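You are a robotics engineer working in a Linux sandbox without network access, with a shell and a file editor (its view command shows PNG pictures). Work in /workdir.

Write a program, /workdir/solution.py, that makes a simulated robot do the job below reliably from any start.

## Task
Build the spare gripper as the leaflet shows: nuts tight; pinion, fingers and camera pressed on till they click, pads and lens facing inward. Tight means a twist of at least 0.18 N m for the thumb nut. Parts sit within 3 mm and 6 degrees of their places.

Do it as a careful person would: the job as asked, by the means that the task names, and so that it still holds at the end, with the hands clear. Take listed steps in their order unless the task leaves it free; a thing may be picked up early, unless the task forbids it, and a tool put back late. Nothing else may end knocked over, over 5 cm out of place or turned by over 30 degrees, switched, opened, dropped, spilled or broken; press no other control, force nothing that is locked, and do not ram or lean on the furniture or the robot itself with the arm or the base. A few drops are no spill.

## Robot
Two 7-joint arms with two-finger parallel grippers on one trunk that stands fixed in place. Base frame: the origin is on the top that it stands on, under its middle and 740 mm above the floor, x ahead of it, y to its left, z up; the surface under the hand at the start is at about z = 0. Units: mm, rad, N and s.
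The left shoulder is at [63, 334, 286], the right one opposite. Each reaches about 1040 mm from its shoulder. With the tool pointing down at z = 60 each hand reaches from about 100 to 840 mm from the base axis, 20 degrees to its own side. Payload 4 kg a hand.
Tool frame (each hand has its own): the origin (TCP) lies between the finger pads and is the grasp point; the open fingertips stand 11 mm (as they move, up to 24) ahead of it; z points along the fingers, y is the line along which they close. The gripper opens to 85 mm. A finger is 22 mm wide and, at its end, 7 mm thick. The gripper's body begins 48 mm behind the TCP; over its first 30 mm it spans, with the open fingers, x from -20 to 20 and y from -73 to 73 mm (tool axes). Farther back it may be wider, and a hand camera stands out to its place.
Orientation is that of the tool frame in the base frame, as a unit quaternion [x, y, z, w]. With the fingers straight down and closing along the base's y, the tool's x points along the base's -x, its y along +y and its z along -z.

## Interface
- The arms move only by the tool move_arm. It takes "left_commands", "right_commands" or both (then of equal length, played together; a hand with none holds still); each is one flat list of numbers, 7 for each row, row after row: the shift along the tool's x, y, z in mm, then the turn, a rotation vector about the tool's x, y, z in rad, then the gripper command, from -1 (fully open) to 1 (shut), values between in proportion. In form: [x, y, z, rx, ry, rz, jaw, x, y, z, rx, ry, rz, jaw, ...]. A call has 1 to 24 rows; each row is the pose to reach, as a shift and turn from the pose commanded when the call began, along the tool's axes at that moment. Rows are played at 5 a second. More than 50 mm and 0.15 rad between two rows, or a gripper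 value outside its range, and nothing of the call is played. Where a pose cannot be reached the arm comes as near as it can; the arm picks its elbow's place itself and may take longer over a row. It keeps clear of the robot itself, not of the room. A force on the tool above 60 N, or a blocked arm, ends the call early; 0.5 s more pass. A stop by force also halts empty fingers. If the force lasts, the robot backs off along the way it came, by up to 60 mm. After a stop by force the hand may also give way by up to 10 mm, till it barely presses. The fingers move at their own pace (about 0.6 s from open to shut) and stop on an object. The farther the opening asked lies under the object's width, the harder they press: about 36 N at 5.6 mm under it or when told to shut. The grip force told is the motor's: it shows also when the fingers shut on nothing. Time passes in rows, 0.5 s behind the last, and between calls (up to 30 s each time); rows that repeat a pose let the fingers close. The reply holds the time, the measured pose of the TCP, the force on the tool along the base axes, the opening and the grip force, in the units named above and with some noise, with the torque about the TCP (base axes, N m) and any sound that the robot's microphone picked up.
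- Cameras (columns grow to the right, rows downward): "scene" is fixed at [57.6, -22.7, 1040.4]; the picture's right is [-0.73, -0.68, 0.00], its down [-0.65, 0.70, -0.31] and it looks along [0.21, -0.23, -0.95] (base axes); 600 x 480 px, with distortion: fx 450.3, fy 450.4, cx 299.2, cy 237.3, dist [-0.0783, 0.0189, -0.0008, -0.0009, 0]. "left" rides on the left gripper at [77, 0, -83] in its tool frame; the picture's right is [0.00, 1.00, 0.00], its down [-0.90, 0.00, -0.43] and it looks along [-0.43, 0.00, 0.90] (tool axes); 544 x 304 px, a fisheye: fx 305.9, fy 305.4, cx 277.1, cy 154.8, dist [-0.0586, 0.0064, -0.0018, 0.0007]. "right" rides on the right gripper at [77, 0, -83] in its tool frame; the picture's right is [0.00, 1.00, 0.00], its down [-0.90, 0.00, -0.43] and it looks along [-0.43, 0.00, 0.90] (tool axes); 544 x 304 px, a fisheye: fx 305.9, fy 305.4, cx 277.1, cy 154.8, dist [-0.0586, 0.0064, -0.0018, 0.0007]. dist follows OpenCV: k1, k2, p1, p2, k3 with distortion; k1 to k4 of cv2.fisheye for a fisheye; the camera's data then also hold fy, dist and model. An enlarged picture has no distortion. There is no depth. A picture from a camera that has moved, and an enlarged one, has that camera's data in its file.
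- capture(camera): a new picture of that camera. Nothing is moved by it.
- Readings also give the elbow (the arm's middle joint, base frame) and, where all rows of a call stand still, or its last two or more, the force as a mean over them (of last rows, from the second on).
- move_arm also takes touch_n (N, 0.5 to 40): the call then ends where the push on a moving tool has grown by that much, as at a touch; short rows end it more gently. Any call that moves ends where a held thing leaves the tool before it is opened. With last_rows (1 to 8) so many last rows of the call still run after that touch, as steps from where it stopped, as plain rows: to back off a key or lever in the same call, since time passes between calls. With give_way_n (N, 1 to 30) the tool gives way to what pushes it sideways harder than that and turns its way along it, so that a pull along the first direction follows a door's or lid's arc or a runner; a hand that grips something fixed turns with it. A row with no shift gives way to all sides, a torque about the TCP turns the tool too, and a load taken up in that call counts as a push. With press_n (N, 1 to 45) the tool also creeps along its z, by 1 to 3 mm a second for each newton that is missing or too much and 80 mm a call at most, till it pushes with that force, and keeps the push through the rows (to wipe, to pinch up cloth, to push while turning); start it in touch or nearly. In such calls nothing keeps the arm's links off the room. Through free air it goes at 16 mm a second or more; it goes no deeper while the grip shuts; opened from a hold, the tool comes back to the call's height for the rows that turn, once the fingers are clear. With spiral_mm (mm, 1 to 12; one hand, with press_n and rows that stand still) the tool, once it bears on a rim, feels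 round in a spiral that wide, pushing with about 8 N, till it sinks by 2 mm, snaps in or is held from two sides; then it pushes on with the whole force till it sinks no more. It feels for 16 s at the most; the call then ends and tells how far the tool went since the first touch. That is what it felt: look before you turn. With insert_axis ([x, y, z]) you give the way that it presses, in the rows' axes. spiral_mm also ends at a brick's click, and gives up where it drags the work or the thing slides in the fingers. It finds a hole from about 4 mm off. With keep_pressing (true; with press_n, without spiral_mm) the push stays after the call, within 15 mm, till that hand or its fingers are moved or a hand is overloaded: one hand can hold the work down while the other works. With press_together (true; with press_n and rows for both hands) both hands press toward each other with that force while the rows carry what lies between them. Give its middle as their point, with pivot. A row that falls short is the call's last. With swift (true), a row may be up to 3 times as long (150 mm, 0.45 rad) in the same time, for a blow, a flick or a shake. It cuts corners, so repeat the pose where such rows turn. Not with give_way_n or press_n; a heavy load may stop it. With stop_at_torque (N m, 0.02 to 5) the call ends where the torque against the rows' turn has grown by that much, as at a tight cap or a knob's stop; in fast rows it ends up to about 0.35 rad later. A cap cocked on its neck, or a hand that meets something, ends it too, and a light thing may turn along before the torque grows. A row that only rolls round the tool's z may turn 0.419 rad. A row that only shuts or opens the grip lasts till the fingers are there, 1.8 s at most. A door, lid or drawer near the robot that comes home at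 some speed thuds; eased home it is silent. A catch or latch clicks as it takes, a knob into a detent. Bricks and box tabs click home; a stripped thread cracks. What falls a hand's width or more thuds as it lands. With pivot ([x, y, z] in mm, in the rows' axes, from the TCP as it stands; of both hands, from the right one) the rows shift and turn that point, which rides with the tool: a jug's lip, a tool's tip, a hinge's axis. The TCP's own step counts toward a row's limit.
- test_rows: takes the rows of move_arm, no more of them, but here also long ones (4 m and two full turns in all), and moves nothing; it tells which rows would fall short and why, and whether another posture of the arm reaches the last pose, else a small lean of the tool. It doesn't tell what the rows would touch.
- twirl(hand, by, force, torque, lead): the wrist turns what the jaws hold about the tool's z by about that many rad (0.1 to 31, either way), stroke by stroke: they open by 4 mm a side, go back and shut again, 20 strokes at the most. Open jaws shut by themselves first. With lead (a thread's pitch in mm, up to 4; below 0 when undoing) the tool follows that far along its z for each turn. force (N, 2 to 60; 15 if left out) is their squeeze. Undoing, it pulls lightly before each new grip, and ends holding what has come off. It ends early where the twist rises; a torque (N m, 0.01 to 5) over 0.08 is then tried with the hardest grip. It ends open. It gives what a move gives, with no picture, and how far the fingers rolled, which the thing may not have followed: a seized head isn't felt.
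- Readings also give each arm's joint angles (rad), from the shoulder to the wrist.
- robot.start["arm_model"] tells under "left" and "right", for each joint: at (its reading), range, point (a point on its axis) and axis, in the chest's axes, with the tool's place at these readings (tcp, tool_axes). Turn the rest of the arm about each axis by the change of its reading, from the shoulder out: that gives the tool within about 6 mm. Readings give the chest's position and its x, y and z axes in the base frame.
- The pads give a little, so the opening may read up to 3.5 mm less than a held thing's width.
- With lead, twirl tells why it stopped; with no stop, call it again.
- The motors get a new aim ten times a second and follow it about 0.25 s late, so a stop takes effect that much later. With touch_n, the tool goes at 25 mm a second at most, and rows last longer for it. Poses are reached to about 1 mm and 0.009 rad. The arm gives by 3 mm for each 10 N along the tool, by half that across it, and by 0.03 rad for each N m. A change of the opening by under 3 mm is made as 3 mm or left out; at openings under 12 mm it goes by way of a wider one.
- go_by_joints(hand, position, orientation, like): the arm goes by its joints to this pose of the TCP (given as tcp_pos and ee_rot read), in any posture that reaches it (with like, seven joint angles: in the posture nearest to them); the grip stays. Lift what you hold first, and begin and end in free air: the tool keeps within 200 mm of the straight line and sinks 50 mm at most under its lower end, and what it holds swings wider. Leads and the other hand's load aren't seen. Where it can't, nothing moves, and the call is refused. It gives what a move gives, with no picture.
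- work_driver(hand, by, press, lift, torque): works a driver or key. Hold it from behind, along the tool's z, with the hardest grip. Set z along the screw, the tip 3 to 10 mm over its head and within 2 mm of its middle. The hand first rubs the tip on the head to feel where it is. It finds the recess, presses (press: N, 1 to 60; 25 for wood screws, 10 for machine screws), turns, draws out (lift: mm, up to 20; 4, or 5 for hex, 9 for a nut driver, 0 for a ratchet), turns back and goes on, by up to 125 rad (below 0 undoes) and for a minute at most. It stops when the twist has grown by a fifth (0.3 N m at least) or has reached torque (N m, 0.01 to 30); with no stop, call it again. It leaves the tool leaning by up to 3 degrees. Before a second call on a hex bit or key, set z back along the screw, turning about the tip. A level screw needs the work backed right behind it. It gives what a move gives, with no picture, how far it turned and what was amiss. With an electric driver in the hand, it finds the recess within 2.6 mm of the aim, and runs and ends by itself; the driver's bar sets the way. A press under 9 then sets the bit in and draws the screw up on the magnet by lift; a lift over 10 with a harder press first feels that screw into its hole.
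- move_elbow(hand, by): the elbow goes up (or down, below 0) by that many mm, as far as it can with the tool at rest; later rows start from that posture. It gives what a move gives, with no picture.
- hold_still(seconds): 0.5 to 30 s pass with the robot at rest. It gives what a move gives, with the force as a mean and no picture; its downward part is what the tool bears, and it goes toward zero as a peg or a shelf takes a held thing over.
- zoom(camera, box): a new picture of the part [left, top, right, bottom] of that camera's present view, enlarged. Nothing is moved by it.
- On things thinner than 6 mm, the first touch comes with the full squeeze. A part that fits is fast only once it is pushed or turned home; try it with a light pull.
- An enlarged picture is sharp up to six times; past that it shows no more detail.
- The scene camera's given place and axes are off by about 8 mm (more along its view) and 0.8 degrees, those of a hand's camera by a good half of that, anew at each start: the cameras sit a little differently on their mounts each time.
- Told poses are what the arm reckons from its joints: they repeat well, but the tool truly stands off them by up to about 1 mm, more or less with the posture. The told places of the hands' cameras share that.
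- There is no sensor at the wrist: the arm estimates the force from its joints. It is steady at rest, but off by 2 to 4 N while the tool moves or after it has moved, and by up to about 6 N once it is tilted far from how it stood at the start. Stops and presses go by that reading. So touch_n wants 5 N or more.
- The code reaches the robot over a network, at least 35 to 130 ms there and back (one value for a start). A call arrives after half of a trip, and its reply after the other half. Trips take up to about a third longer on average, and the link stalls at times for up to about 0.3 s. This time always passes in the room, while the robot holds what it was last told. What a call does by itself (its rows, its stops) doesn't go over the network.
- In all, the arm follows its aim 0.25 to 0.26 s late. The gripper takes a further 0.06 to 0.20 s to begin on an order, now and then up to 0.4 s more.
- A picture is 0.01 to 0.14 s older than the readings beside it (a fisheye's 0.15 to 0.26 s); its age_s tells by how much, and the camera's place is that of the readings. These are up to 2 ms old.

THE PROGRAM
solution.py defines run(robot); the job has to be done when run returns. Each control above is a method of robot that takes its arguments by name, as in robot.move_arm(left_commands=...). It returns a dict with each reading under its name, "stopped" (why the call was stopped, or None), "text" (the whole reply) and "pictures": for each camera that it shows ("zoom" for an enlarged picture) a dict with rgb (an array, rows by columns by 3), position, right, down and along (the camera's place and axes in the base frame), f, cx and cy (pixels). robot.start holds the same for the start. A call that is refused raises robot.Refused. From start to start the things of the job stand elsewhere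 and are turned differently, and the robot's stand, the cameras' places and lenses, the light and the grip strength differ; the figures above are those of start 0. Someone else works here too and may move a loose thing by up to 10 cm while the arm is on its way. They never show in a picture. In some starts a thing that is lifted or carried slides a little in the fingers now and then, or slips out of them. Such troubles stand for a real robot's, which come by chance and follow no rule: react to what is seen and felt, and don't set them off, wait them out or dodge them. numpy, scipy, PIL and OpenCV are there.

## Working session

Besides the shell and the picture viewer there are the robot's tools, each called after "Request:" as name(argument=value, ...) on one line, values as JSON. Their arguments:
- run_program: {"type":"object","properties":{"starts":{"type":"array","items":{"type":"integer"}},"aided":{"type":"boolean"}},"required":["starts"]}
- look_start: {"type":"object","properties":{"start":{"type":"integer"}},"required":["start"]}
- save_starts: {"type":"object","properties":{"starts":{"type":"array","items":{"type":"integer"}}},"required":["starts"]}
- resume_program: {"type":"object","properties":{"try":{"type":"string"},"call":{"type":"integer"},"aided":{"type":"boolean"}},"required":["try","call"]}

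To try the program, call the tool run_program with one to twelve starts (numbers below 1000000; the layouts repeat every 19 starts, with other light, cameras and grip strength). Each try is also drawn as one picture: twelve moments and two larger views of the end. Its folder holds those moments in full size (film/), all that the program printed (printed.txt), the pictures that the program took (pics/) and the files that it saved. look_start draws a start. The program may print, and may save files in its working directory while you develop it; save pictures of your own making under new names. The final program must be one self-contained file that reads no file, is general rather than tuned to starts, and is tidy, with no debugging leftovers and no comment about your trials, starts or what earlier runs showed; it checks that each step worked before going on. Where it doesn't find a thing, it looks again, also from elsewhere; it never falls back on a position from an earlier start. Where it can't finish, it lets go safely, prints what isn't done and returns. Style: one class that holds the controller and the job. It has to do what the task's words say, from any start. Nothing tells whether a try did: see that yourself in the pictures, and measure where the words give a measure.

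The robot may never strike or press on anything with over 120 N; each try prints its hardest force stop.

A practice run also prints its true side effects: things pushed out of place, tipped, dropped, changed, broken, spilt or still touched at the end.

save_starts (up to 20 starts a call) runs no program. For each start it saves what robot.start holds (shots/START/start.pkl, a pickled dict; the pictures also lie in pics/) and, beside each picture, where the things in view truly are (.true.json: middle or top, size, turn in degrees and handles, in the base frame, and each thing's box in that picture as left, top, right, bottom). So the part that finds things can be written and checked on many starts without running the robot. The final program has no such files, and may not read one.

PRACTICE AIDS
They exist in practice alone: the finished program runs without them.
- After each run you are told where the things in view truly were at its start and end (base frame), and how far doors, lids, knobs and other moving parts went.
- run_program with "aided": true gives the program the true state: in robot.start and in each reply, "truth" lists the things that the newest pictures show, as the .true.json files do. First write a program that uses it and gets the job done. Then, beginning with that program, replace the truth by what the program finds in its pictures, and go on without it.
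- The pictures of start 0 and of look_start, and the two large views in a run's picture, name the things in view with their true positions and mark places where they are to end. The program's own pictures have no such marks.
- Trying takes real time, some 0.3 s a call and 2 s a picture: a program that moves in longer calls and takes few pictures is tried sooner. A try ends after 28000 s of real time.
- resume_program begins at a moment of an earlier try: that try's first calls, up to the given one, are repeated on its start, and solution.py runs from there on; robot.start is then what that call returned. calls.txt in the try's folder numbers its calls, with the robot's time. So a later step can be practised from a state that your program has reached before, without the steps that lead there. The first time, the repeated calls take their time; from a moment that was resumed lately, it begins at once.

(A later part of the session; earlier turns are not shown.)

```bash
cd /workdir && cat src/c_vision.py src/d_arm.py
```

```text
# ---------------------------------------------------------------- pictures and edge fitting

def make_view(picture, mount=np.eye(4)):
    """A picture with its camera; mount corrects the camera's told place."""
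    axes = Rotation.from_matrix(np.c_[picture["right"], picture["down"], picture["along"]]).as_matrix()
    told = pose(picture["position"], axes)
    image = cv2.GaussianBlur(np.log(picture["rgb"].astype(np.float32) + 12), (0, 0), 0.7)
    return Record(rgb=picture["rgb"], image=image, told=told, T=told @ mount, model=picture.get("model"),
                  f=np.array([picture["f"], picture.get("fy", picture["f"])]),
                  centre=np.array([picture["cx"], picture["cy"]]), dist=picture.get("dist"),
                  size=np.array(picture["rgb"].shape[1::-1]), blinds=[])


def project(view, points):
    """Pixels of base-frame points; far outside the picture for points behind the camera."""
    local = apply(inverse(view.T), points)
    xy = local[..., :2] / np.maximum(local[..., 2:], 1e-3)
    r = np.maximum(np.linalg.norm(xy, axis=-1, keepdims=True), 1e-9)
    if view.model == "fisheye":
        a, k = np.arctan(r), view.dist
        xy = xy / r * a * (1 + k[0] * a ** 2 + k[1] * a ** 4 + k[2] * a ** 6 + k[3] * a ** 8)
    elif view.model == "radial":
        xy = xy * (1 + view.dist[0] * np.minimum(r, 1.2) ** 2 + view.dist[1] * np.minimum(r, 1.2) ** 4)
    return np.clip(np.where(local[..., 2:] > 1, xy * view.f + view.centre, -1e4), -1e4, 1e4)


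def within(view, pixels, margin=0.0):
    return ((pixels >= margin) & (pixels <= view.size - 1 - margin)).all(-1)


def sample(image, pixels):
    pixels = pixels.astype(np.float32)
    return cv2.remap(image, pixels[..., 0], pixels[..., 1], cv2.INTER_LINEAR, borderMode=cv2.BORDER_REPLICATE)


def hidden(view, points, blinds):
    """Which points lie behind one of the (shape, pose) pairs."""
    behind = np.zeros(len(points), bool)
    for form, T in blinds:
        back = inverse(T)
        eye = apply(back, view.T[:3, 3])
        rays = apply(back, points) - eye
        to_middle = form.middle - eye
        near = np.flatnonzero(np.linalg.norm(np.cross(unit(rays), to_middle), axis=1) < form.radius)
        if len(near):
            behind[near] |= cast(form, eye, rays[near])[0] < 1 - 0.5 / np.linalg.norm(rays[near], axis=1)
    return behind


def outline(form, T, view, blinds=(), spacing=7.0):
    """Points on those edges of a shape that the view should show, about `spacing` pixels apart."""
    eye = apply(inverse(T), view.T[:3, 3])
    a, b = form.corners[form.edges[:, 0]], form.corners[form.edges[:, 1]]
    scale = view.f[0] / np.linalg.norm(form.middle - eye)
    length = np.linalg.norm(np.cross(b - a, unit((a + b) / 2 - eye)), axis=1) * scale
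    counts = np.where(length > 3.5, np.maximum(np.round(length / spacing), 1), 0).astype(int)
    edge = np.repeat(np.arange(len(a)), counts)
    part = (np.arange(len(edge)) - np.repeat(np.cumsum(counts) - counts, counts) + 0.5) / counts[edge]
    points = a[edge] + part[:, None] * (b - a)[edge]
    keep = within(view, project(view, apply(T, points)), 4)
    points, along = points[keep], unit((b - a)[edge[keep]])
    rays = points - eye
    aside = unit(np.cross(rays, along)) * max(0.12, 0.5 / scale)
    (t0, f0), (t1, f1) = cast(form, eye, rays - aside), cast(form, eye, rays + aside)
    far = np.linalg.norm(rays, axis=1)
    d0, d1 = (np.minimum(t0, 9) - 1) * far, (np.minimum(t1, 9) - 1) * far
    slack = 0.5 + 4 * np.linalg.norm(aside, axis=1)
    bend = (form.planes[f0, :3] * form.planes[f1, :3]).sum(1)
    rim = np.isinf(t0) != np.isinf(t1)
    step = (np.abs(d0 - d1) > 2 * slack) & (np.abs(form.planes[f0] - form.planes[f1]).max(1) > 0.05)
    painted = form.paints[f0] != form.paints[f1]
    keep = (np.abs(np.minimum(d0, d1)) < slack) & (rim | step | painted | (bend < 0.8))
    keep[keep] = ~hidden(view, apply(T, points[keep]), list(view.blinds) + list(blinds))
    return Record(points=points[keep], along=along[keep])


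def find_edges(view, marks, T, reach):
    """Looks across each mark for the picture's edges, up to `reach` pixels to either side."""
    pixels = project(view, apply(T, marks.points))
    tangent = unit(project(view, apply(T, marks.points + 0.2 * marks.along)) - pixels)
    normal = tangent[:, ::-1] * [1, -1]
    offsets = np.arange(-reach - 2, reach + 3, dtype=float)
    line = pixels[:, None] + offsets[:, None] * normal[:, None]
    profile = sum(sample(view.image, line + k * tangent[:, None]) for k in (-2.4, -1.2, 0, 1.2, 2.4)) / 5
    slope = np.linalg.norm(profile[:, 2:] - profile[:, :-2], axis=2) / 2
    before, here, after = slope[:, :-2], slope[:, 1:-1], slope[:, 2:]
    place = offsets[2:-2] + 0.5 * (before - after) / np.minimum(before - 2 * here + after, -1e-9)
    ground = np.percentile(slope, 25, axis=1)[:, None]
    strength = np.where((here >= before) & (here > after), np.clip((here - 1.5 * ground - 0.008) / 0.05, 0, 1), 0)
    strength = np.where(here > 0.3 * ndimage.maximum_filter1d(here, 9, axis=1), strength, 0)
    return Record(pixels=pixels, normal=normal, place=np.where(strength > 0, place, 0), strength=strength)


def match(found, moved, spread):
    """For marks that have moved by so many pixels: the offset of the likeliest edge, and the trust in it."""
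    miss = found.place - moved[:, None]
    fit = found.strength / (1 + (miss / spread) ** 2) ** 2
    best = fit.argmax(1)[:, None]
    return np.take_along_axis(miss, best, 1)[:, 0], np.take_along_axis(fit, best, 1)[:, 0]


def fit_edges(form, views, place, start, stiffness, schedule, blinds=()):
    """Adjusts numbers till a shape's edges lie on those of the pictures.

    place(numbers, view) gives the shape's pose and the camera's; stiffness holds the numbers near zero;
    schedule lists the search widths in mm. Returns the numbers, the share of the edges that were met,
    and the length of all edges in view.
    """
    numbers = np.array(start, float)
    share = length = 0.0

    def pixels(values, view, marks):
        T, view.T = place(values, view)
        return project(view, apply(T, marks.points))

    for width in schedule:
        sights, length = [], 0.0
        for view in views:
            T, view.T = place(numbers, view)
            scale = view.f[0] / np.linalg.norm(apply(T, form.middle) - view.T[:3, 3])
            spacing = max(7.0, form.radius * scale / 30)
            marks = outline(form, T, view, blinds, spacing)
            if len(marks.points) > 5:
                length += len(marks.points) * spacing / scale
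                reach = int(np.clip(width * scale * 1.5, 4, 60))
                found = find_edges(view, marks, T, reach)
                slopes = np.stack([((pixels(numbers + d, view, marks) - found.pixels) * found.normal).sum(1) / 1e-4
                                   for d in 1e-4 * np.eye(len(numbers))], 1)
                sights.append((found, slopes, max(width * scale, 1.6)))
        if not sights:
            break
        change = np.zeros(len(numbers))
        for narrowing in (1.0, 1.0, 0.8, 0.6, 0.5):
            firmness, pull, met = np.diag(stiffness + 1e-9), -stiffness * (numbers + change), []
            for found, slopes, spread in sights:
                moved = slopes @ change
                miss, trust = match(found, moved, spread * narrowing)
                weight = trust / (spread * narrowing) ** 2 / 4
                firmness += (slopes.T * weight) @ slopes
                pull += slopes.T @ (weight * miss)
                met.append(np.sqrt(match(found, moved, max(spread, 2.0))[1]))
            change += np.linalg.solve(firmness, pull)
        numbers += change
        share = float(np.concatenate(met).mean())
    for view in views:
        view.T = place(numbers, view)[1]
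    return numbers, share, length


def fit_pose(form, T, views, slack, schedule, blinds=()):
    """Fits a shape's pose; slack gives how far it may be off (mm and degrees, in base axes about its middle).

    Of several pictures each may see it shifted a little, since the arm's readings are off with its posture.
    """
    middle = shift(*apply(T, form.middle))
    local, count = inverse(middle) @ T, len(views) if len(views) > 1 else 0
    stiffness = 1 / np.r_[np.array(slack) * np.r_[1, 1, 1, [np.pi / 180] * 3], [0.6] * 2 * count] ** 2
    order = {id(view): k for k, view in enumerate(views)}

    def place(numbers, view):
        aside = view.T[:3, :2] @ numbers[6:].reshape(-1, 2)[order[id(view)]] if count else np.zeros(3)
        return shift(*aside) @ middle @ twist(numbers) @ local, view.T

    numbers, share, length = fit_edges(form, views, place, np.zeros(len(stiffness)), stiffness, schedule, blinds)
    return Record(T=middle @ twist(numbers) @ local, share=share, length=length)


def edge_maps(view, reach):
    """For six directions: how clear an edge lies across that direction within `reach` pixels of each pixel."""
    gx, gy = (cv2.Sobel(view.image, cv2.CV_32F, *order) / 8 for order in ((1, 0), (0, 1)))
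    xx, xy, yy = (gx * gx).sum(2), (gx * gy).sum(2), (gy * gy).sum(2)
    slope = np.sqrt(cv2.GaussianBlur(xx + yy, (0, 0), 1))
    strength = np.clip((slope - 1.5 * np.median(slope) - 0.008) / 0.04, 0, 1)
    direction = np.arctan2(cv2.GaussianBlur(2 * xy, (0, 0), 1), cv2.GaussianBlur(xx - yy, (0, 0), 1))
    brush = cv2.getStructuringElement(cv2.MORPH_ELLIPSE, (2 * int(reach) + 1,) * 2)
    return np.array([cv2.GaussianBlur(cv2.dilate(strength * (np.cos(direction - k * np.pi / 3) > 0.77), brush), (0, 0),
                                      max(reach / 2, 0.8)) for k in range(6)])


def edge_scores(view, maps, marks, T, shifts):
    """For each shift of a shape's pose: the summed strength of the picture's edges under its marks."""
    points = apply(T, marks.points)
    tangent = project(view, apply(T, marks.points + 0.2 * marks.along)) - project(view, points)
    bins = np.round(np.arctan2(tangent[:, 0], -tangent[:, 1]) * 6 / np.pi).astype(int) % 6
    pixels = np.clip(project(view, points + shifts[:, None]).round().astype(int), 0, view.size - 1)
    return maps[bins, pixels[..., 1], pixels[..., 0]].sum(1)


def fit_mount(sights):
    """The camera's pose on the hand from pictures of the pads, and the share of their edges that it explains."""
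    pad = shape(moved(shift(y=-5.5, z=-tip(11)), pad_solids(11)))
    grid, scores = np.mgrid[-14:15, -14:15, -18:19:2].reshape(3, -1).T, 0
    for view in sights:
        view.T = CAMERA_PLACE
        marks = outline(pad, view.pad, view, spacing=20)
        scores = scores + edge_scores(view, edge_maps(view, view.f[0] / 200), marks, view.pad, -grid @ CAMERA_TURN.T)
    step, share, _ = fit_edges(pad, sights, lambda s, view: (view.pad, CAMERA_PLACE @ twist(s)),
                               np.r_[grid[scores.argmax()], 0, 0, 0], 1 / np.repeat([8, 0.012], 3) ** 2,
                               (2, 1, 0.6, 0.4, 0.3))
    return CAMERA_PLACE @ twist(step), share


def fit_grip(kind, view, grip, slack):
    """Adjusts the tool's pose in a held part's frame to a picture from that hand.

    The part may shift and swing between the pads by about `slack`. One picture tells little about its distance,
    so a shift along the line of sight is allowed for but not believed.
    """
    centre = shift(z=tip(view.width) - 8)
    sight = unit(centre[:3, 3] - CAMERA_PLACE[:3, 3])
    spin = np.abs(grip[2, :3]) * 8 * (len(kind.alike) > 4)
    stiffness = 1 / np.r_[0.6 * slack, 0.2, slack, np.radians(np.maximum([0.5, 1.5 * slack, 0.5], spin)), 2 * slack] ** 2

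    def held(numbers):
        return centre @ twist(numbers) @ inverse(centre) @ inverse(grip)

    numbers, share, length = fit_edges(kind.look, [view], lambda n, _: (view.tool @ shift(*n[6] * sight) @ held(n), view.T),
                                       np.zeros(7), stiffness, (2, 1, 0.6, 0.4, 0.4))
    return Record(grip=inverse(held(numbers)), share=share, length=length)


def find_grip(kind, view, grip):
    """The same for a part that may have slid or swung far between the jaws."""
    centre, edges, guesses = shift(z=tip(view.width) - 8), edge_maps(view, view.f[0] / 110), []
    shifts = np.mgrid[-7.5:8:1.5, 0:1, -7.5:8:1.5].reshape(3, -1).T
    for x, z, pitch in itertools.product((-15, 0, 15), (0, 15), range(-84, 85, 6)):
        held = shift(x, 0, z) @ centre @ turn(Y, pitch) @ inverse(centre) @ inverse(grip)
        marks = outline(kind.look, view.tool @ held, view, spacing=12)
        if len(marks.points) > 5:
            scores = edge_scores(view, edges, marks, view.tool @ held, shifts @ view.tool[:3, :3].T)
            guesses.append((scores.max() - 0.5 * len(marks.points), inverse(shift(*shifts[scores.argmax()]) @ held)))
    starts = [guess for _, guess in sorted(guesses, key=lambda guess: -guess[0])[:8]]
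    starts += [grip @ shift(*drop * unit(view.tool[2, :3] * [1, 0, 1])) for drop in (0, 2, 4, 7, 10, 14, 18)]
    fits = [fit_grip(kind, view, start, 1.2) for start in starts]
    return max(fits, key=lambda fit: merit(fit) - np.dot(gap(fit.grip, grip), (0.3, 0.2)))
# ---------------------------------------------------------------- arm kinematics

# Balls that cover an arm: (link, height over the shoulder with the arm straight up, radius), then the hand's.
ARM_BALLS = [(2, h, 50) for h in (150, 220, 290, 355)] + [(3, 421, 62)] + [(4, h, 48) for h in (490, 555, 620, 680)]
ARM_BALLS += [(5, 735, 54), (6, 790, 48)]
HAND_BALLS = [(0, 0, -215, 47), (0, 0, -165, 44), (0, 0, -120, 42), (0, 0, -75, 42), (-44, 0, -99, 28),
              (80, 0, -98, 28), (0, 0, 6, 21)]
HAND_BALLS += [(x, s * y, z, r) for s in (1, -1) for x, y, z, r in
               ((58, 25, -151, 33), (0, 46, -72, 30), (0, 50, -38, 26), (0, 46, -4, 19), (0, 22, 6, 21))]
SWIVELS = np.radians([0, -12, 12, -25, 25, -40, 40, -58, 58])
JOINT_MARGIN = np.array([0.12, 0.1, 0.12, 0.035, 0.12, 0.07, 0.14])


def make_arm(model, chest):
    """An arm's joints as they lie when it stands straight up."""
    points, axes, T = [], [], chest
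    for point, axis, reading in zip(model["point"], model["axis"], model["at"]):
        points.append(apply(T, point))
        axes.append(unit(T[:3, :3] @ axis))
        T = T @ shift(*point) @ turn(axis, -np.degrees(reading)) @ shift(*-np.array(point))
    points, axes = np.array(points), np.array(axes)
    tool = T @ pose(model["tcp"], Rotation.from_matrix(np.array(model["tool_axes"]).T).as_matrix())
    spins = np.array([np.cross(np.eye(3), axis) for axis in axes])
    heights = points[:, 2]
    balls = [(link, [*points[link, :2], heights[1] + height], r) for link, height, r in ARM_BALLS]
    balls += [(6, apply(tool, ball[:3]), ball[3]) for ball in HAND_BALLS]
    return Record(points=points, spins=spins, signs=np.sign(axes.sum(1)), limits=np.array(model["range"]),
                  tool=shift(*-points[6]) @ tool, shoulder=np.r_[points[0, :2], heights[1]],
                  upper=heights[3] - heights[1], fore=heights[5] - heights[3], hand=tool[2, 3] - heights[5],
                  links=np.array([b[0] for b in balls]), radii=np.array([b[2] for b in balls], float),
                  balls=np.array([b[1] - points[b[0]] for b in balls]))


def link_poses(arm, q):
    """The poses of the seven links for rows of joint angles."""
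    sin, cos = np.sin(q)[..., None, None], np.cos(q)[..., None, None]
    T = np.tile(np.eye(4), (len(q), 7, 1, 1))
    T[..., :3, :3] += sin * arm.spins + (1 - cos) * (arm.spins @ arm.spins)
    T[..., :3, 3] = np.diff(arm.points, axis=0, prepend=np.zeros((1, 3)))
    for i in range(1, 7):
        T[:, i] = T[:, i - 1] @ T[:, i]
    return T


def tool_poses(arm, q):
    return link_poses(arm, q)[:, 6] @ arm.tool


def ball_centres(arm, q):
    T = link_poses(arm, q)[:, arm.links]
    return (T[..., :3, :3] @ arm.balls[..., None])[..., 0] + T[..., :3, 3]


def three_angles(R, sign):
    """Turns about z, y and z that make up the rotations; sign is that of the middle one."""
    return np.c_[np.arctan2(sign * R[:, 1, 2], sign * R[:, 0, 2]), sign * np.arccos(np.clip(R[:, 2, 2], -1, 1)),
                 np.arctan2(sign * R[:, 2, 1], -sign * R[:, 2, 0])]


def postures(arm, T):
    """Rows of joint angles that reach a tool pose: each place of the elbow, each way of shoulder and wrist."""
    swivel, shoulder, wrist = np.array(list(itertools.product(SWIVELS, (1, -1), (1, -1)))).T
    reach = np.tile(T[:3, 3] - arm.hand * T[:3, 2] - arm.shoulder, (len(swivel), 1))
    if not 200 < np.linalg.norm(reach[0]) < arm.upper + arm.fore:
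        return np.zeros((0, 7))
    for _ in range(3):
        far, along = np.linalg.norm(reach, axis=1, keepdims=True), unit(reach)
        up = unit(Z - along[:, 2:] * along)
        out = np.cos(swivel)[:, None] * up + np.sin(swivel)[:, None] * np.cross(along, up)
        cos = np.clip((arm.upper ** 2 + far ** 2 - arm.fore ** 2) / (2 * arm.upper * far), -1, 0.9999)
        upper = cos * along + np.sqrt(1 - cos ** 2) * out
        fore, hinge = unit(reach - arm.upper * upper), np.cross(out, along)
        frames = [np.stack([np.cross(hinge, link), hinge, link], 2) for link in (upper, fore)]
        left_over = frames[1].transpose(0, 2, 1) @ T[:3, :3] @ arm.tool[:3, :3].T
        q = arm.signs * np.c_[three_angles(frames[0], shoulder), np.arccos(np.clip((upper * fore).sum(1), -1, 1)),
                              three_angles(left_over, wrist)]
        miss = T[:3, 3] - tool_poses(arm, q)[:, :3, 3]
        reach = reach + miss
    return q[(leeway(arm, q) > 0).all(1) & (np.linalg.norm(miss, axis=1) < 4) & (q[:, 3] > 0.3)]


def leeway(arm, q):
    """How far each joint may still turn."""
    return np.minimum(q - arm.limits[:, 0], arm.limits[:, 1] - q) - JOINT_MARGIN


def strain(arm, q):
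    """How awkward postures are: near a joint's end, with the elbow aside, or with the wrist straight or turned over."""
    links = link_poses(arm, q)
    near_end = np.maximum(1 - leeway(arm, q) / (4 * JOINT_MARGIN), 0) ** 2
    return (1.5 * near_end.sum(1) + 2 * np.abs(links[:, 3, 2, 1]) + 0.25 * np.abs(q[:, [2, 4]]).sum(1)
            + 4 * np.maximum(0.5 - np.abs(q[:, 5]), 0) + 3 * np.maximum(0.7 - q[:, 3], 0))


def chain(start, rings):
    """Through how many of the sets of postures an arm can go on from a posture in small steps."""
    for count, q in enumerate(rings):
        change = np.abs(q - start).max(1)
        if not len(q) or change.min() > 0.75:
            return count
        start = q[change.argmin()]
    return len(rings)
```

```bash
cd /workdir && cat src/cc_find.py src/ef_look.py
```

```text
# ---------------------------------------------------------------- finding things by colour
# Tones are lightness, warmth and greenness: logarithms of colour ratios, counted from the bare table's.

TONES = np.array([[1 / 3, 1, -0.5], [1 / 3, 0, 1], [1 / 3, -1, -0.5]], np.float32)
MAT_TONES = ((MAT, (0.1, 0.47, 0.04)), (NEXT_MAT, (0.0, 0.25, 0.15)))
PAINTS = {"dark": ((-9, 0.05, -0.1), (-0.2, 0.36, 0.07)), "grey": ((-0.9, 0.1, -0.1), (0.4, 0.35, 0.07)),
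          "steel": ((-0.7, 0.09, -0.1), (9, 0.39, 0.07)), "cream": ((-0.6, 0.2, -0.1), (9, 0.41, 0.07)),
          "brass": ((-9, 0.68, 0.12), (9, 9, 9)), "orange": ((-9, 0.75, -9), (9, 9, 0.14)),
          "blue": ((-9, -9, -9), (9, -0.12, 9)), "label": ((-9, 0.05, -0.1), (-0.9, 0.6, 0.09))}


def inset(rectangle, x, y):
    """How far points lie inside of a rectangle."""
    return np.minimum.reduce([x - rectangle[0], rectangle[1] - x, y - rectangle[2], rectangle[3] - y])


def bluest(view):
    """The tone of the bare table: that of the coolest large patch of a picture."""
    tones = cv2.resize(view.image, None, fx=1 / 6, fy=1 / 6, interpolation=cv2.INTER_AREA).reshape(-1, 3) @ TONES
    return np.median(tones[tones[:, 1] < np.percentile(tones[:, 1], 5) + 0.1], 0)


def tones_at(view, points):
    """Lightness, warmth and greenness at rows of points; not a number where the picture doesn't show them."""
    pixels = project(view, points)
    tones = sample(cv2.GaussianBlur(view.image, (0, 0), 1.5), pixels) @ TONES - bluest(view)
    return np.moveaxis(np.where(within(view, pixels)[..., None], tones, np.nan), -1, 0)


def find_bench(views):
    """The housing's frame, roughly, from where the pictures show the table and the two mats."""
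    ground = np.dstack([*np.meshgrid(*[np.arange(-1600, 1601, 10)] * 2), np.zeros((321, 321))])
    colours = 0
    for view in views:
        light, warmth, green = tones_at(view, ground)
        colours = colours + np.dstack([np.abs(warmth) < 0.09, (np.abs(warmth - 0.49) < 0.12) & (green < 0.1) & (light > -0.4),
                                       (np.abs(warmth - 0.26) < 0.14) & (green > 0.1)]).astype(np.float32)
    best = Record(score=-np.inf)
    for yaw in np.arange(0, 360, 2.5):
        x, y, _ = np.moveaxis(apply(turn(Z, -yaw), ground[80:-80, 80:-80]), -1, 0)
        layout = np.select([inset(area, x, y)[..., None] > 0 for area in (MAT, NEXT_MAT, TABLE)],
                           np.array([(-3, 3, -1), (-3, -1, 3), (1, -2, -1)]), np.array((-2, 0, -1)))
        scores = cv2.matchTemplate(np.minimum(colours, 1), layout.astype(np.float32), cv2.TM_CCORR)
        if scores.max() > best.score:
            best = Record(score=scores.max(), T=shift(*ground[80:-80, 80:-80].reshape(-1, 3)[scores.argmax()]) @ turn(Z, yaw))
    return best.T


def find_housing(view, frame, blinds):
    """Fits the housing to a picture, searching round a rough pose."""
    scale = view.f[0] / np.linalg.norm(frame[:3, 3] - view.T[:3, 3])
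    edges, shifts, fits = edge_maps(view, 2.5 * scale), np.mgrid[-60:61:3, -60:61:3, 0:1].reshape(3, -1).T, []
    for yaw in range(-6, 7, 2):
        T = frame @ turn(Z, yaw)
        scores = edge_scores(view, edges, outline(HOUSING, T, view, blinds, 5 * scale), T, shifts)
        fits.append(fit_pose(HOUSING, shift(*shifts[scores.argmax()]) @ T, [view], [5, 5, 1, 0.1, 0.1, 2],
                             (5, 4, 3, 2, 1), blinds))
    return max(fits, key=merit)


def find_leaflet(views, frame):
    """Fits the leaflet that stands behind the kit, beginning where paper borders best on bare table."""
    up = np.linspace(0.05, 0.6, 8)[:, None] * [0, 133, 266] - [0, 97, 0]
    border = np.r_[np.linspace((-195, -97, 0), (195, -97, 0), 20), up - 210 * X, up + 210 * X]
    outward = np.repeat([-Y, -X, X], (20, 8, 8), 0)
    poses = np.array([frame @ shift(x, y) @ turn(Z, yaw) for x in range(-200, 231, 12) for y in range(280, 481, 12)
                      for yaw in range(-20, 21, 4)])
    scores = 0
    for view in views:
        bare = [np.abs(tones_at(view, (border + side * outward) @ poses[:, :3, :3].transpose(0, 2, 1)
                                + poses[:, None, :3, 3])[1]) for side in (9, -9)]
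        scores = scores + ((bare[0] < 0.1) & (bare[1] > 0.14)).sum(1)
    return fit_pose(LEAFLET, poses[scores.argmax()], views, [12, 12, 0.1, 0.1, 0.1, 4], (12, 6, 3, 2))


def shadow_mask(view, blinds):
    """The pixels that the (shape, pose) pairs cover."""
    mask = np.zeros(view.size[::-1], np.float32)
    for form, T in blinds:
        for beads in form.frames:
            points = apply(T, beads)
            pixels = project(view, points[(points - view.T[:3, 3]) @ view.T[:3, 2] > 32])
            if len(pixels) > 2:
                cv2.fillConvexPoly(mask, cv2.convexHull(pixels.round().astype(np.int32)), 1)
    return mask


def top_view(view, frame, centre, half, cell, height=3.0):
    """A picture laid flat on a square of the bench, with what differs there from the bare bench."""
    steps = np.arange(-half, half + 1, cell)
    x, y = np.meshgrid(centre[0] + steps, centre[1] + steps)
    points = apply(frame, np.stack([x, y, np.full_like(x, height)], 2))
    pixels = project(view, points)
    scale = view.f[0] / np.linalg.norm(points[len(x) // 2, len(x) // 2] - view.T[:3, 3])
    tones = sample(cv2.GaussianBlur(view.image, (0, 0), max(0.5 * cell * scale, 0.5)), pixels) @ TONES - view.table
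    seen = within(view, pixels, 1) & (sample(view.mask, pixels) < 0.01) & (inset(TABLE, x, y) > 8)
    bare, rim = np.zeros_like(tones), np.zeros_like(seen)
    for mat, tone in MAT_TONES:
        bare[inset(mat, x, y) > 0] = tone
        rim |= np.abs(inset(mat, x, y)) < 3 + 3 / scale
    odd = tones - bare
    sheen = cv2.medianBlur(np.clip(128 + 200 * odd[..., 1] * seen, 0, 255).astype(np.uint8), int(55 / cell) * 2 + 1)
    warmer = odd[..., 1] - np.clip((sheen - 128.0) / 200, -0.06, 0.1)
    strong = (tones[..., 1] > 0.7) | (tones[..., 1] < -0.15) | (tones[..., 0] < -0.85) | (tones[..., 0] > 0.55)
    return Record(x=x, y=y, points=points, tones=tones, odd=odd, known=seen & (strong | ~rim),
                  thing=seen & (strong | ~rim & (np.abs(warmer) > 0.07)))


def table_tone(top, earlier):
    """The bare table's tone in a top view that counts from an earlier one; that stays if too little bench shows."""
    odd = top.odd[top.known]
    if len(odd) < 150:
        return earlier
    warmths = np.linspace(-0.5, 0.5, 51)
    alike = np.abs(odd[:, 1] - warmths[:, None]) < 0.05
    return earlier + np.median(odd[alike[alike.sum(1).argmax()]], 0)


def painted(top, paints):
    """Where a top view shows a thing of one of these paints."""
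    ranges = [PAINTS[paint] for paint in paints if paint in PAINTS]
    return top.thing & np.any([((top.tones > low) & (top.tones < high)).all(2) for low, high in ranges], 0)


def blobs(top, cell):
    """Patches of a top view that may be parts, each with the kinds that its colour allows."""
    found, solid = [], np.ones((int(5 / cell) + 1,) * 2, np.uint8)
    for paints in (("brass",), ("orange",), ("blue",), ("dark", "grey", "steel", "cream")):
        labels, count = ndimage.label(cv2.morphologyEx(painted(top, paints).astype(np.uint8), cv2.MORPH_OPEN, solid))
        for label in np.flatnonzero(np.bincount(labels.ravel())[1:] * cell ** 2 > 110) + 1:
            patch = labels == label
            kinds = [kind for kind in KINDS.values() if kind.paint in paints and painted(top, [kind.paint])[patch].mean() > 0.2]
            found.append(Record(points=top.points[patch], kinds=kinds))
    return found


def match_outlines(kind, poses, views, tops, frame):
    """Slides the shadows of poses over top views; gives each one's best score and the pose moved to that place."""
    solids = [corners for corners, paint in kind.form.solids if paint != "hole"]
    ends, corners = np.cumsum([len(c) for c in solids])[:-1], np.concatenate(solids)
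    found = []
    for T in poses:
        if kind.paint == "steel" and abs(T[2, 2]) > 0.6:  # Its sides mirror the bench, so only the upper face shows.
            body = solids[0]
            ends, corners = [], body[(body[:, 2] - body[:, 2].mean()) * T[2, 2] > 0]
        elif kind.paint == "steel":
            ends, corners = [], solids[0]
        score, pull, firmness = 0.0, np.zeros(3), np.diag([1e-4, 1e-4, 0.01])
        middle = apply(T, kind.form.middle)
        for view, top in zip(views, tops):
            eye, points = view.T[:3, 3], np.r_[apply(T, corners), [middle]]
            flat = eye + (points - eye) * ((top.points[0, 0, 2] - eye[2]) / (points[:, 2] - eye[2]))[:, None]
            cells = apply(inverse(frame), flat)[:, :2] / top.cell
            cells -= cells.min(0)
            stamp = np.zeros(np.minimum(cells.max(0)[::-1].astype(int) + 2, top.x.shape), np.float32)
            for part in np.split((16 * cells[:-1]).astype(np.int32), ends):
                cv2.fillConvexPoly(stamp, cv2.convexHull(part), 1, shift=4)
            fits = cv2.matchTemplate(top.evidence, stamp, cv2.TM_CCORR)
            best = np.unravel_index(fits.argmax(), fits.shape)
            spot = top.points[0, 0] + frame[:3, :2] @ (cells[-1] + best[::-1]) * top.cell
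            across = np.eye(3) - np.outer(unit(spot - eye), unit(spot - eye))
            score, pull, firmness = score + fits[best] * top.cell ** 2, pull + across @ (spot - middle), firmness + across
        found.append(Record(score=score, T=shift(*np.linalg.solve(firmness, pull)) @ T))
    return sorted(found, key=lambda guess: -guess.score)


def distinct(kind, guesses, degrees, count):
    """The first few guesses that are turned differently from each other."""
    kept = []
    for guess in guesses:
        if len(kept) < count and all(gap(nearest_alike(kind, guess.T, k.T), k.T)[1] > degrees for k in kept):
            kept.append(guess)
    return kept


def merit(fit):
    """By how many mm a fit's edges are borne out more than by chance."""
    return (fit.share - 0.5) * fit.length


def recognise(kind, views, frame, near, spread, blinds):
    """Poses of a part that lies within `spread` of a point of the surface under it, the likeliest first."""
    form, cell, tops = kind.form, max(kind.form.radius / 30, 1.0), []
    for view in views:
        away = near - view.T[:3, 3]
        spot = apply(inverse(frame), near + away * min(form.radius / 2, 20) / -away[2])
        top = top_view(view, frame, spot, 1.4 * form.radius + spread, cell, near[2])
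        top.cell, own = cell, painted(top, set(kind.look.paints))
        top.evidence = np.where(own, 1, np.where(top.thing, -0.1, -0.7) * top.known).astype(np.float32)
        tops.append(top)
    tilts = [turn(apply(turn(Z, azimuth), X), tilt) for azimuth in range(0, 360, 45) for tilt in (14, 28)]
    guesses = []
    for rest in rests(kind.name):
        period = kind.period if abs(rest[2, 2]) > 0.99 else 360
        yaws = np.linspace(0, period, int(period * form.radius / 350) + 1, endpoint=False)
        poses = [shift(*near) @ turn(Z, yaw) @ rest for yaw in yaws]
        guesses.append(distinct(kind, match_outlines(kind, poses, views, tops, frame), 40, 2))
    upright, guesses = guesses[0][0], sorted(sum(guesses, []), key=lambda guess: -guess.score)
    leaning = []
    for guess in distinct(kind, [upright] + guesses, 1, 4):
        middle = shift(*apply(guess.T, form.middle))
        poses = [middle @ tilt @ inverse(middle) @ guess.T for tilt in tilts]
        leaning += match_outlines(kind, poses, views, tops, frame)[:2]
    guesses = distinct(kind, [upright] + guesses[:7] + leaning, 5, 16)
    guesses = [guess for guess in guesses if guess.score > 0.6 * max(g.score for g in guesses) > 0]
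    scales = [view.f[0] / np.linalg.norm(near - view.T[:3, 3]) for view in views]
    maps = [edge_maps(view, 1.2 * scale) for view, scale in zip(views, scales)] if guesses else []
    shifts = np.mgrid[-6:6.1:1.5, -6:6.1:1.5, -4:4.1:2].reshape(3, -1).T
    fits = []
    for guess in guesses:
        scores = sum(edge_scores(view, edges, outline(kind.look, guess.T, view, blinds, 2.5 * scale), guess.T, shifts)
                     for view, edges, scale in zip(views, maps, scales))
        T = shift(*shifts[(scores * (1 - 0.01 * np.linalg.norm(shifts, axis=1))).argmax()]) @ guess.T
        fits.append(fit_pose(kind.look, T, views, [8, 8, 6, 12, 12, 12], (3.5, 2, 1.2), blinds))
    spins = (0, 1 / 3, 2 / 3) if len(kind.alike) > 4 else (0,)
    fits = [fit_pose(kind.look, fit.T @ turn(Z, spin * kind.period), views, [6, 6, 4, 8, 8, 8], (1.2, 0.7, 0.4), blinds)
            for fit in distinct(kind, sorted(fits, key=merit, reverse=True), 4, 4) for spin in spins]
    for fit in fits:
        inside = [(sample(shadow_mask(view, [(kind.look, fit.T)]), project(view, top.points)) > 0.5) & top.known
                  for view, top in zip(views, tops)]
        filled = sum((top.thing & cells).sum() for top, cells in zip(tops, inside)) / max(np.sum(inside), 1)
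        beads = apply(fit.T, form.beads)
        shown = max((within(view, project(view, beads)) & ~hidden(view, beads, view.blinds + blinds)).mean() for view in views)
        fit.share -= 0.7 * max((0.7 if kind.paint == "steel" else 0.87) - filled, 0) + max(0.6 - shown, 0)
    return distinct(kind, sorted(fits, key=merit, reverse=True), 20, 2)
    # ------------------------------------------------------------ finding the bench and the parts

    def settle(self):
        self.call("hold_still", seconds=0.5)

    def refine(self, thing, T, views, slack, schedule):
        """A thing's pose as pictures show it, with the share of its edges that they bear out."""
        blinds = self.blinds(thing)
        if self.load:
            blinds.append((self.load.part.form, self.tool() @ inverse(self.load.grip)))
        return fit_pose(thing.kind.look if hasattr(thing, "kind") else thing.form, T, views, slack, schedule, blinds)

    def inspect(self, points, distance, without, views=(), count=2):
        """Adds pictures of some points, each from another side."""
        views = list(views)
        for _ in range(count):
            self.go_look(points, distance, views, without)
            self.settle()
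            views.append(self.shoot(points, 25))
        return views

    def lay_out(self, frame, keep_out, doubt=0.0):
        """Takes the bench to stand round a pose of the housing, with a space that the arms keep out of."""
        self.housing, self.site = Record(form=HOUSING, T=frame), frame
        self.floors = [Record(form=form, T=frame) for form in FLOORS]
        self.bounds = [Record(form=form, T=frame @ shift(-doubt, -doubt)) for form in WALLS]
        self.bounds.append(Record(form=shape([(keep_out, "unknown")]), T=frame))
        self.fixed = [self.housing] + [Record(form=form, T=frame) for form in FITTINGS + [RAILS]]

    def find_kit(self):
        """Finds the housing and the leaflet, at first from high above all that stands on the bench."""
        views = [make_view(picture) for picture in self.robot.start["pictures"].values()]
        close, everywhere = [], box(-1200, 600, -400, 600, 0, 265)
        for _ in range(5):
            self.lay_out(find_bench(views + close), everywhere, 45)
            self.choose_rests()
            self.go_look(apply(self.site, HOUSING.corners), 430, close, (self.housing,))
            self.settle()
            close.append(self.shoot())
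            fit = find_housing(close[-1], self.site, self.blinds(self.housing))
            if fit.share > 0.68:
                break
        else:
            raise RuntimeError("the housing was not found")
        self.lay_out(fit.T, box(-360, 380, 210, 560, 0, 270))
        views = []
        for _ in range(3):
            self.go_look(apply(self.site, slab(-150, 150, 250, 330, 0)), 430, views)
            self.settle()
            views.append(self.shoot())
            leaflet = find_leaflet(close + views, self.site)
            if leaflet.share > 0.62 and leaflet.length > 900:
                self.bounds.pop()
                self.fixed.append(Record(form=ROUND_LEAFLET, T=leaflet.T))
                break
        views = self.inspect(apply(self.site, HOUSING.corners), 300, (self.housing,))
        self.site = self.housing.T = self.refine(self.housing, self.site, views, [3, 3, 2, 0.1, 0.1, 2], (4, 3, 2, 1, 0.6)).T
        self.choose_rests()

    def lay_flat(self, view, without=()):
        """Masks all known things in a picture and takes the table's tone from the rest; gives its top view."""
        limbs = [(LIMB, shift(*centre)) for hand, q in view.joints.items()
                 for centre in ball_centres(self.arms[hand], q[None])[0, :7 if hand == view.hand else None]]
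        blinds = [(form, T) for form, T in self.blinds(*without) if form is not RAILS]
        view.mask, view.table = shadow_mask(view, view.blinds + limbs + blinds), self.table[view.hand]
        eye, ray = view.T[:3, 3], view.T[:3, :3] @ np.r_[(view.size / 2 - view.centre) / view.f, 1]
        centre, half = apply(inverse(self.site), eye - ray * eye[2] / ray[2]), min(eye[2] * 300 / view.f[0], 320)
        view.table = self.table[view.hand] = table_tone(top_view(view, self.site, centre, half, 4), view.table)
        return top_view(view, self.site, centre, half, 2)

    def identify(self, kinds, views, near, spread, without=()):
        """Fits of these kinds of part to what pictures show about a point, the likeliest first."""
        fits = []
        for view in views:
            self.lay_flat(view, without)
        for kind in kinds:
            for floor in kind.floors:
                found = recognise(kind, views, self.site, np.r_[near[:2], floor], spread, self.blinds(*without))
                fits += [Record(**vars(fit), kind=kind) for fit in found]
        return sorted(fits, key=merit, reverse=True)

    def loose(self, kind):
        return [part for part in self.parts if part.kind is kind and not among(part, self.placed.values())]

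    def lacking(self, kinds):
        """Whether fewer parts of one of these kinds are known than the leaflet needs."""
        return any(sum(part.kind is kind for part in self.parts) < sum(step.kind is kind for step in STEPS) for kind in kinds)

    def forget(self, part):
        self.parts = [other for other in self.parts if other is not part]
        self.lost_at = apply(part.T, part.form.middle)

    def spot_parts(self, view):
        """Adds the parts that a wide picture shows and that aren't known yet; gives the points that it has shown."""
        tried = []
        while True:
            top = self.lay_flat(view)
            patches = [patch for patch in blobs(top, 2) if self.lacking(patch.kinds)
                       and all(np.linalg.norm(patch.points.mean(0) - centre) > 12 for centre in tried)]
            if not patches:
                return top.points[ndimage.minimum_filter(within(view, project(view, top.points)), 15) & top.known]
            patch = max(patches, key=lambda patch: len(patch.points))
            tried.append(patch.points.mean(0))
            close = self.shoot(patch.points, 20)
            near = tried[-1] + (view.T[:3, 3] - tried[-1]) * 12 / view.T[2, 3]
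            spread = 15 + np.linalg.norm(patch.points - tried[-1], axis=1).max() / 2
            fits = self.identify(patch.kinds, [close], near, spread)
            if fits and fits[0].share > FAIR_SHARE + 0.06:
                part = Record(kind=fits[0].kind, form=fits[0].kind.form, T=fits[0].T, regrips=0, tries=0)
                if not any(other.kind is part.kind and clash(part, other) for other in self.parts):
                    self.parts.append(part)

    def survey(self, kinds, near):
        """Looks over the bench, beginning near a point, till all parts of these kinds are known."""
        x, y = np.mgrid[-440:480:20, -320:380:20].reshape(2, -1)
        cells = apply(self.site, np.c_[x, y, np.full(len(x), 8)])
        cells = cells[np.min([clearance(thing.form, thing.T, cells, 20) for thing in self.fixed + self.stand], 0) > 10]
        around = np.linalg.norm(cells[:, None] - cells, axis=2) < 150
        looks, views = np.zeros(len(cells)), []
        while self.lacking(kinds) and len(views) < 20:
            patch = around[(around @ (np.exp(-np.linalg.norm(cells - near, axis=1) / 200) * 0.08 ** looks)).argmax()]
            self.go_look(cells[patch], 380, [view for view in views if within(view, project(view, cells[patch])).mean() > 0.6])
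            self.settle()
            views.append(self.shoot())
            seen = cKDTree(self.spot_parts(views[-1])).query(cells)[0] < 8
            looks += np.maximum(seen, 0.4 * patch)

    def locate(self, kind):
        """A loose part of a kind, measured from two sides, or from more where its pose is in doubt."""
        for _ in range(4):
            self.survey([kind], self.lost_at)
            if not self.loose(kind):
                self.parts = list(self.placed.values())
                break
            part = min(self.loose(kind), key=lambda part: part.tries)
            views, points = [], apply(part.T, part.form.corners)
            for count in (2, 1):
                views = self.inspect(points, 190 + part.form.radius, (part,), views, count)
                fits = self.identify([part.kind], views, points.mean(0), 25, (part,))
                fits.append(self.refine(part, part.T, views, [4, 4, 4, 6, 6, 6], (4, 3, 2, 1, 0.7, 0.4)))
                best, *others = distinct(part.kind, sorted(fits, key=merit, reverse=True), 20, 2)
                doubt = any(merit(fit) > 0.9 * merit(best) for fit in others)
                if best.share < 0.55 or best.share > FAIR_SHARE + 0.04 and not doubt:
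                    break
            if best.share > FAIR_SHARE:
                part.T = best.T
                self.parts = [other for other in self.parts
                              if other is part or among(other, self.placed.values()) or not clash(part, other)]
                return part
            self.forget(part)
        raise RuntimeError(f"no {kind.name} was found")
```

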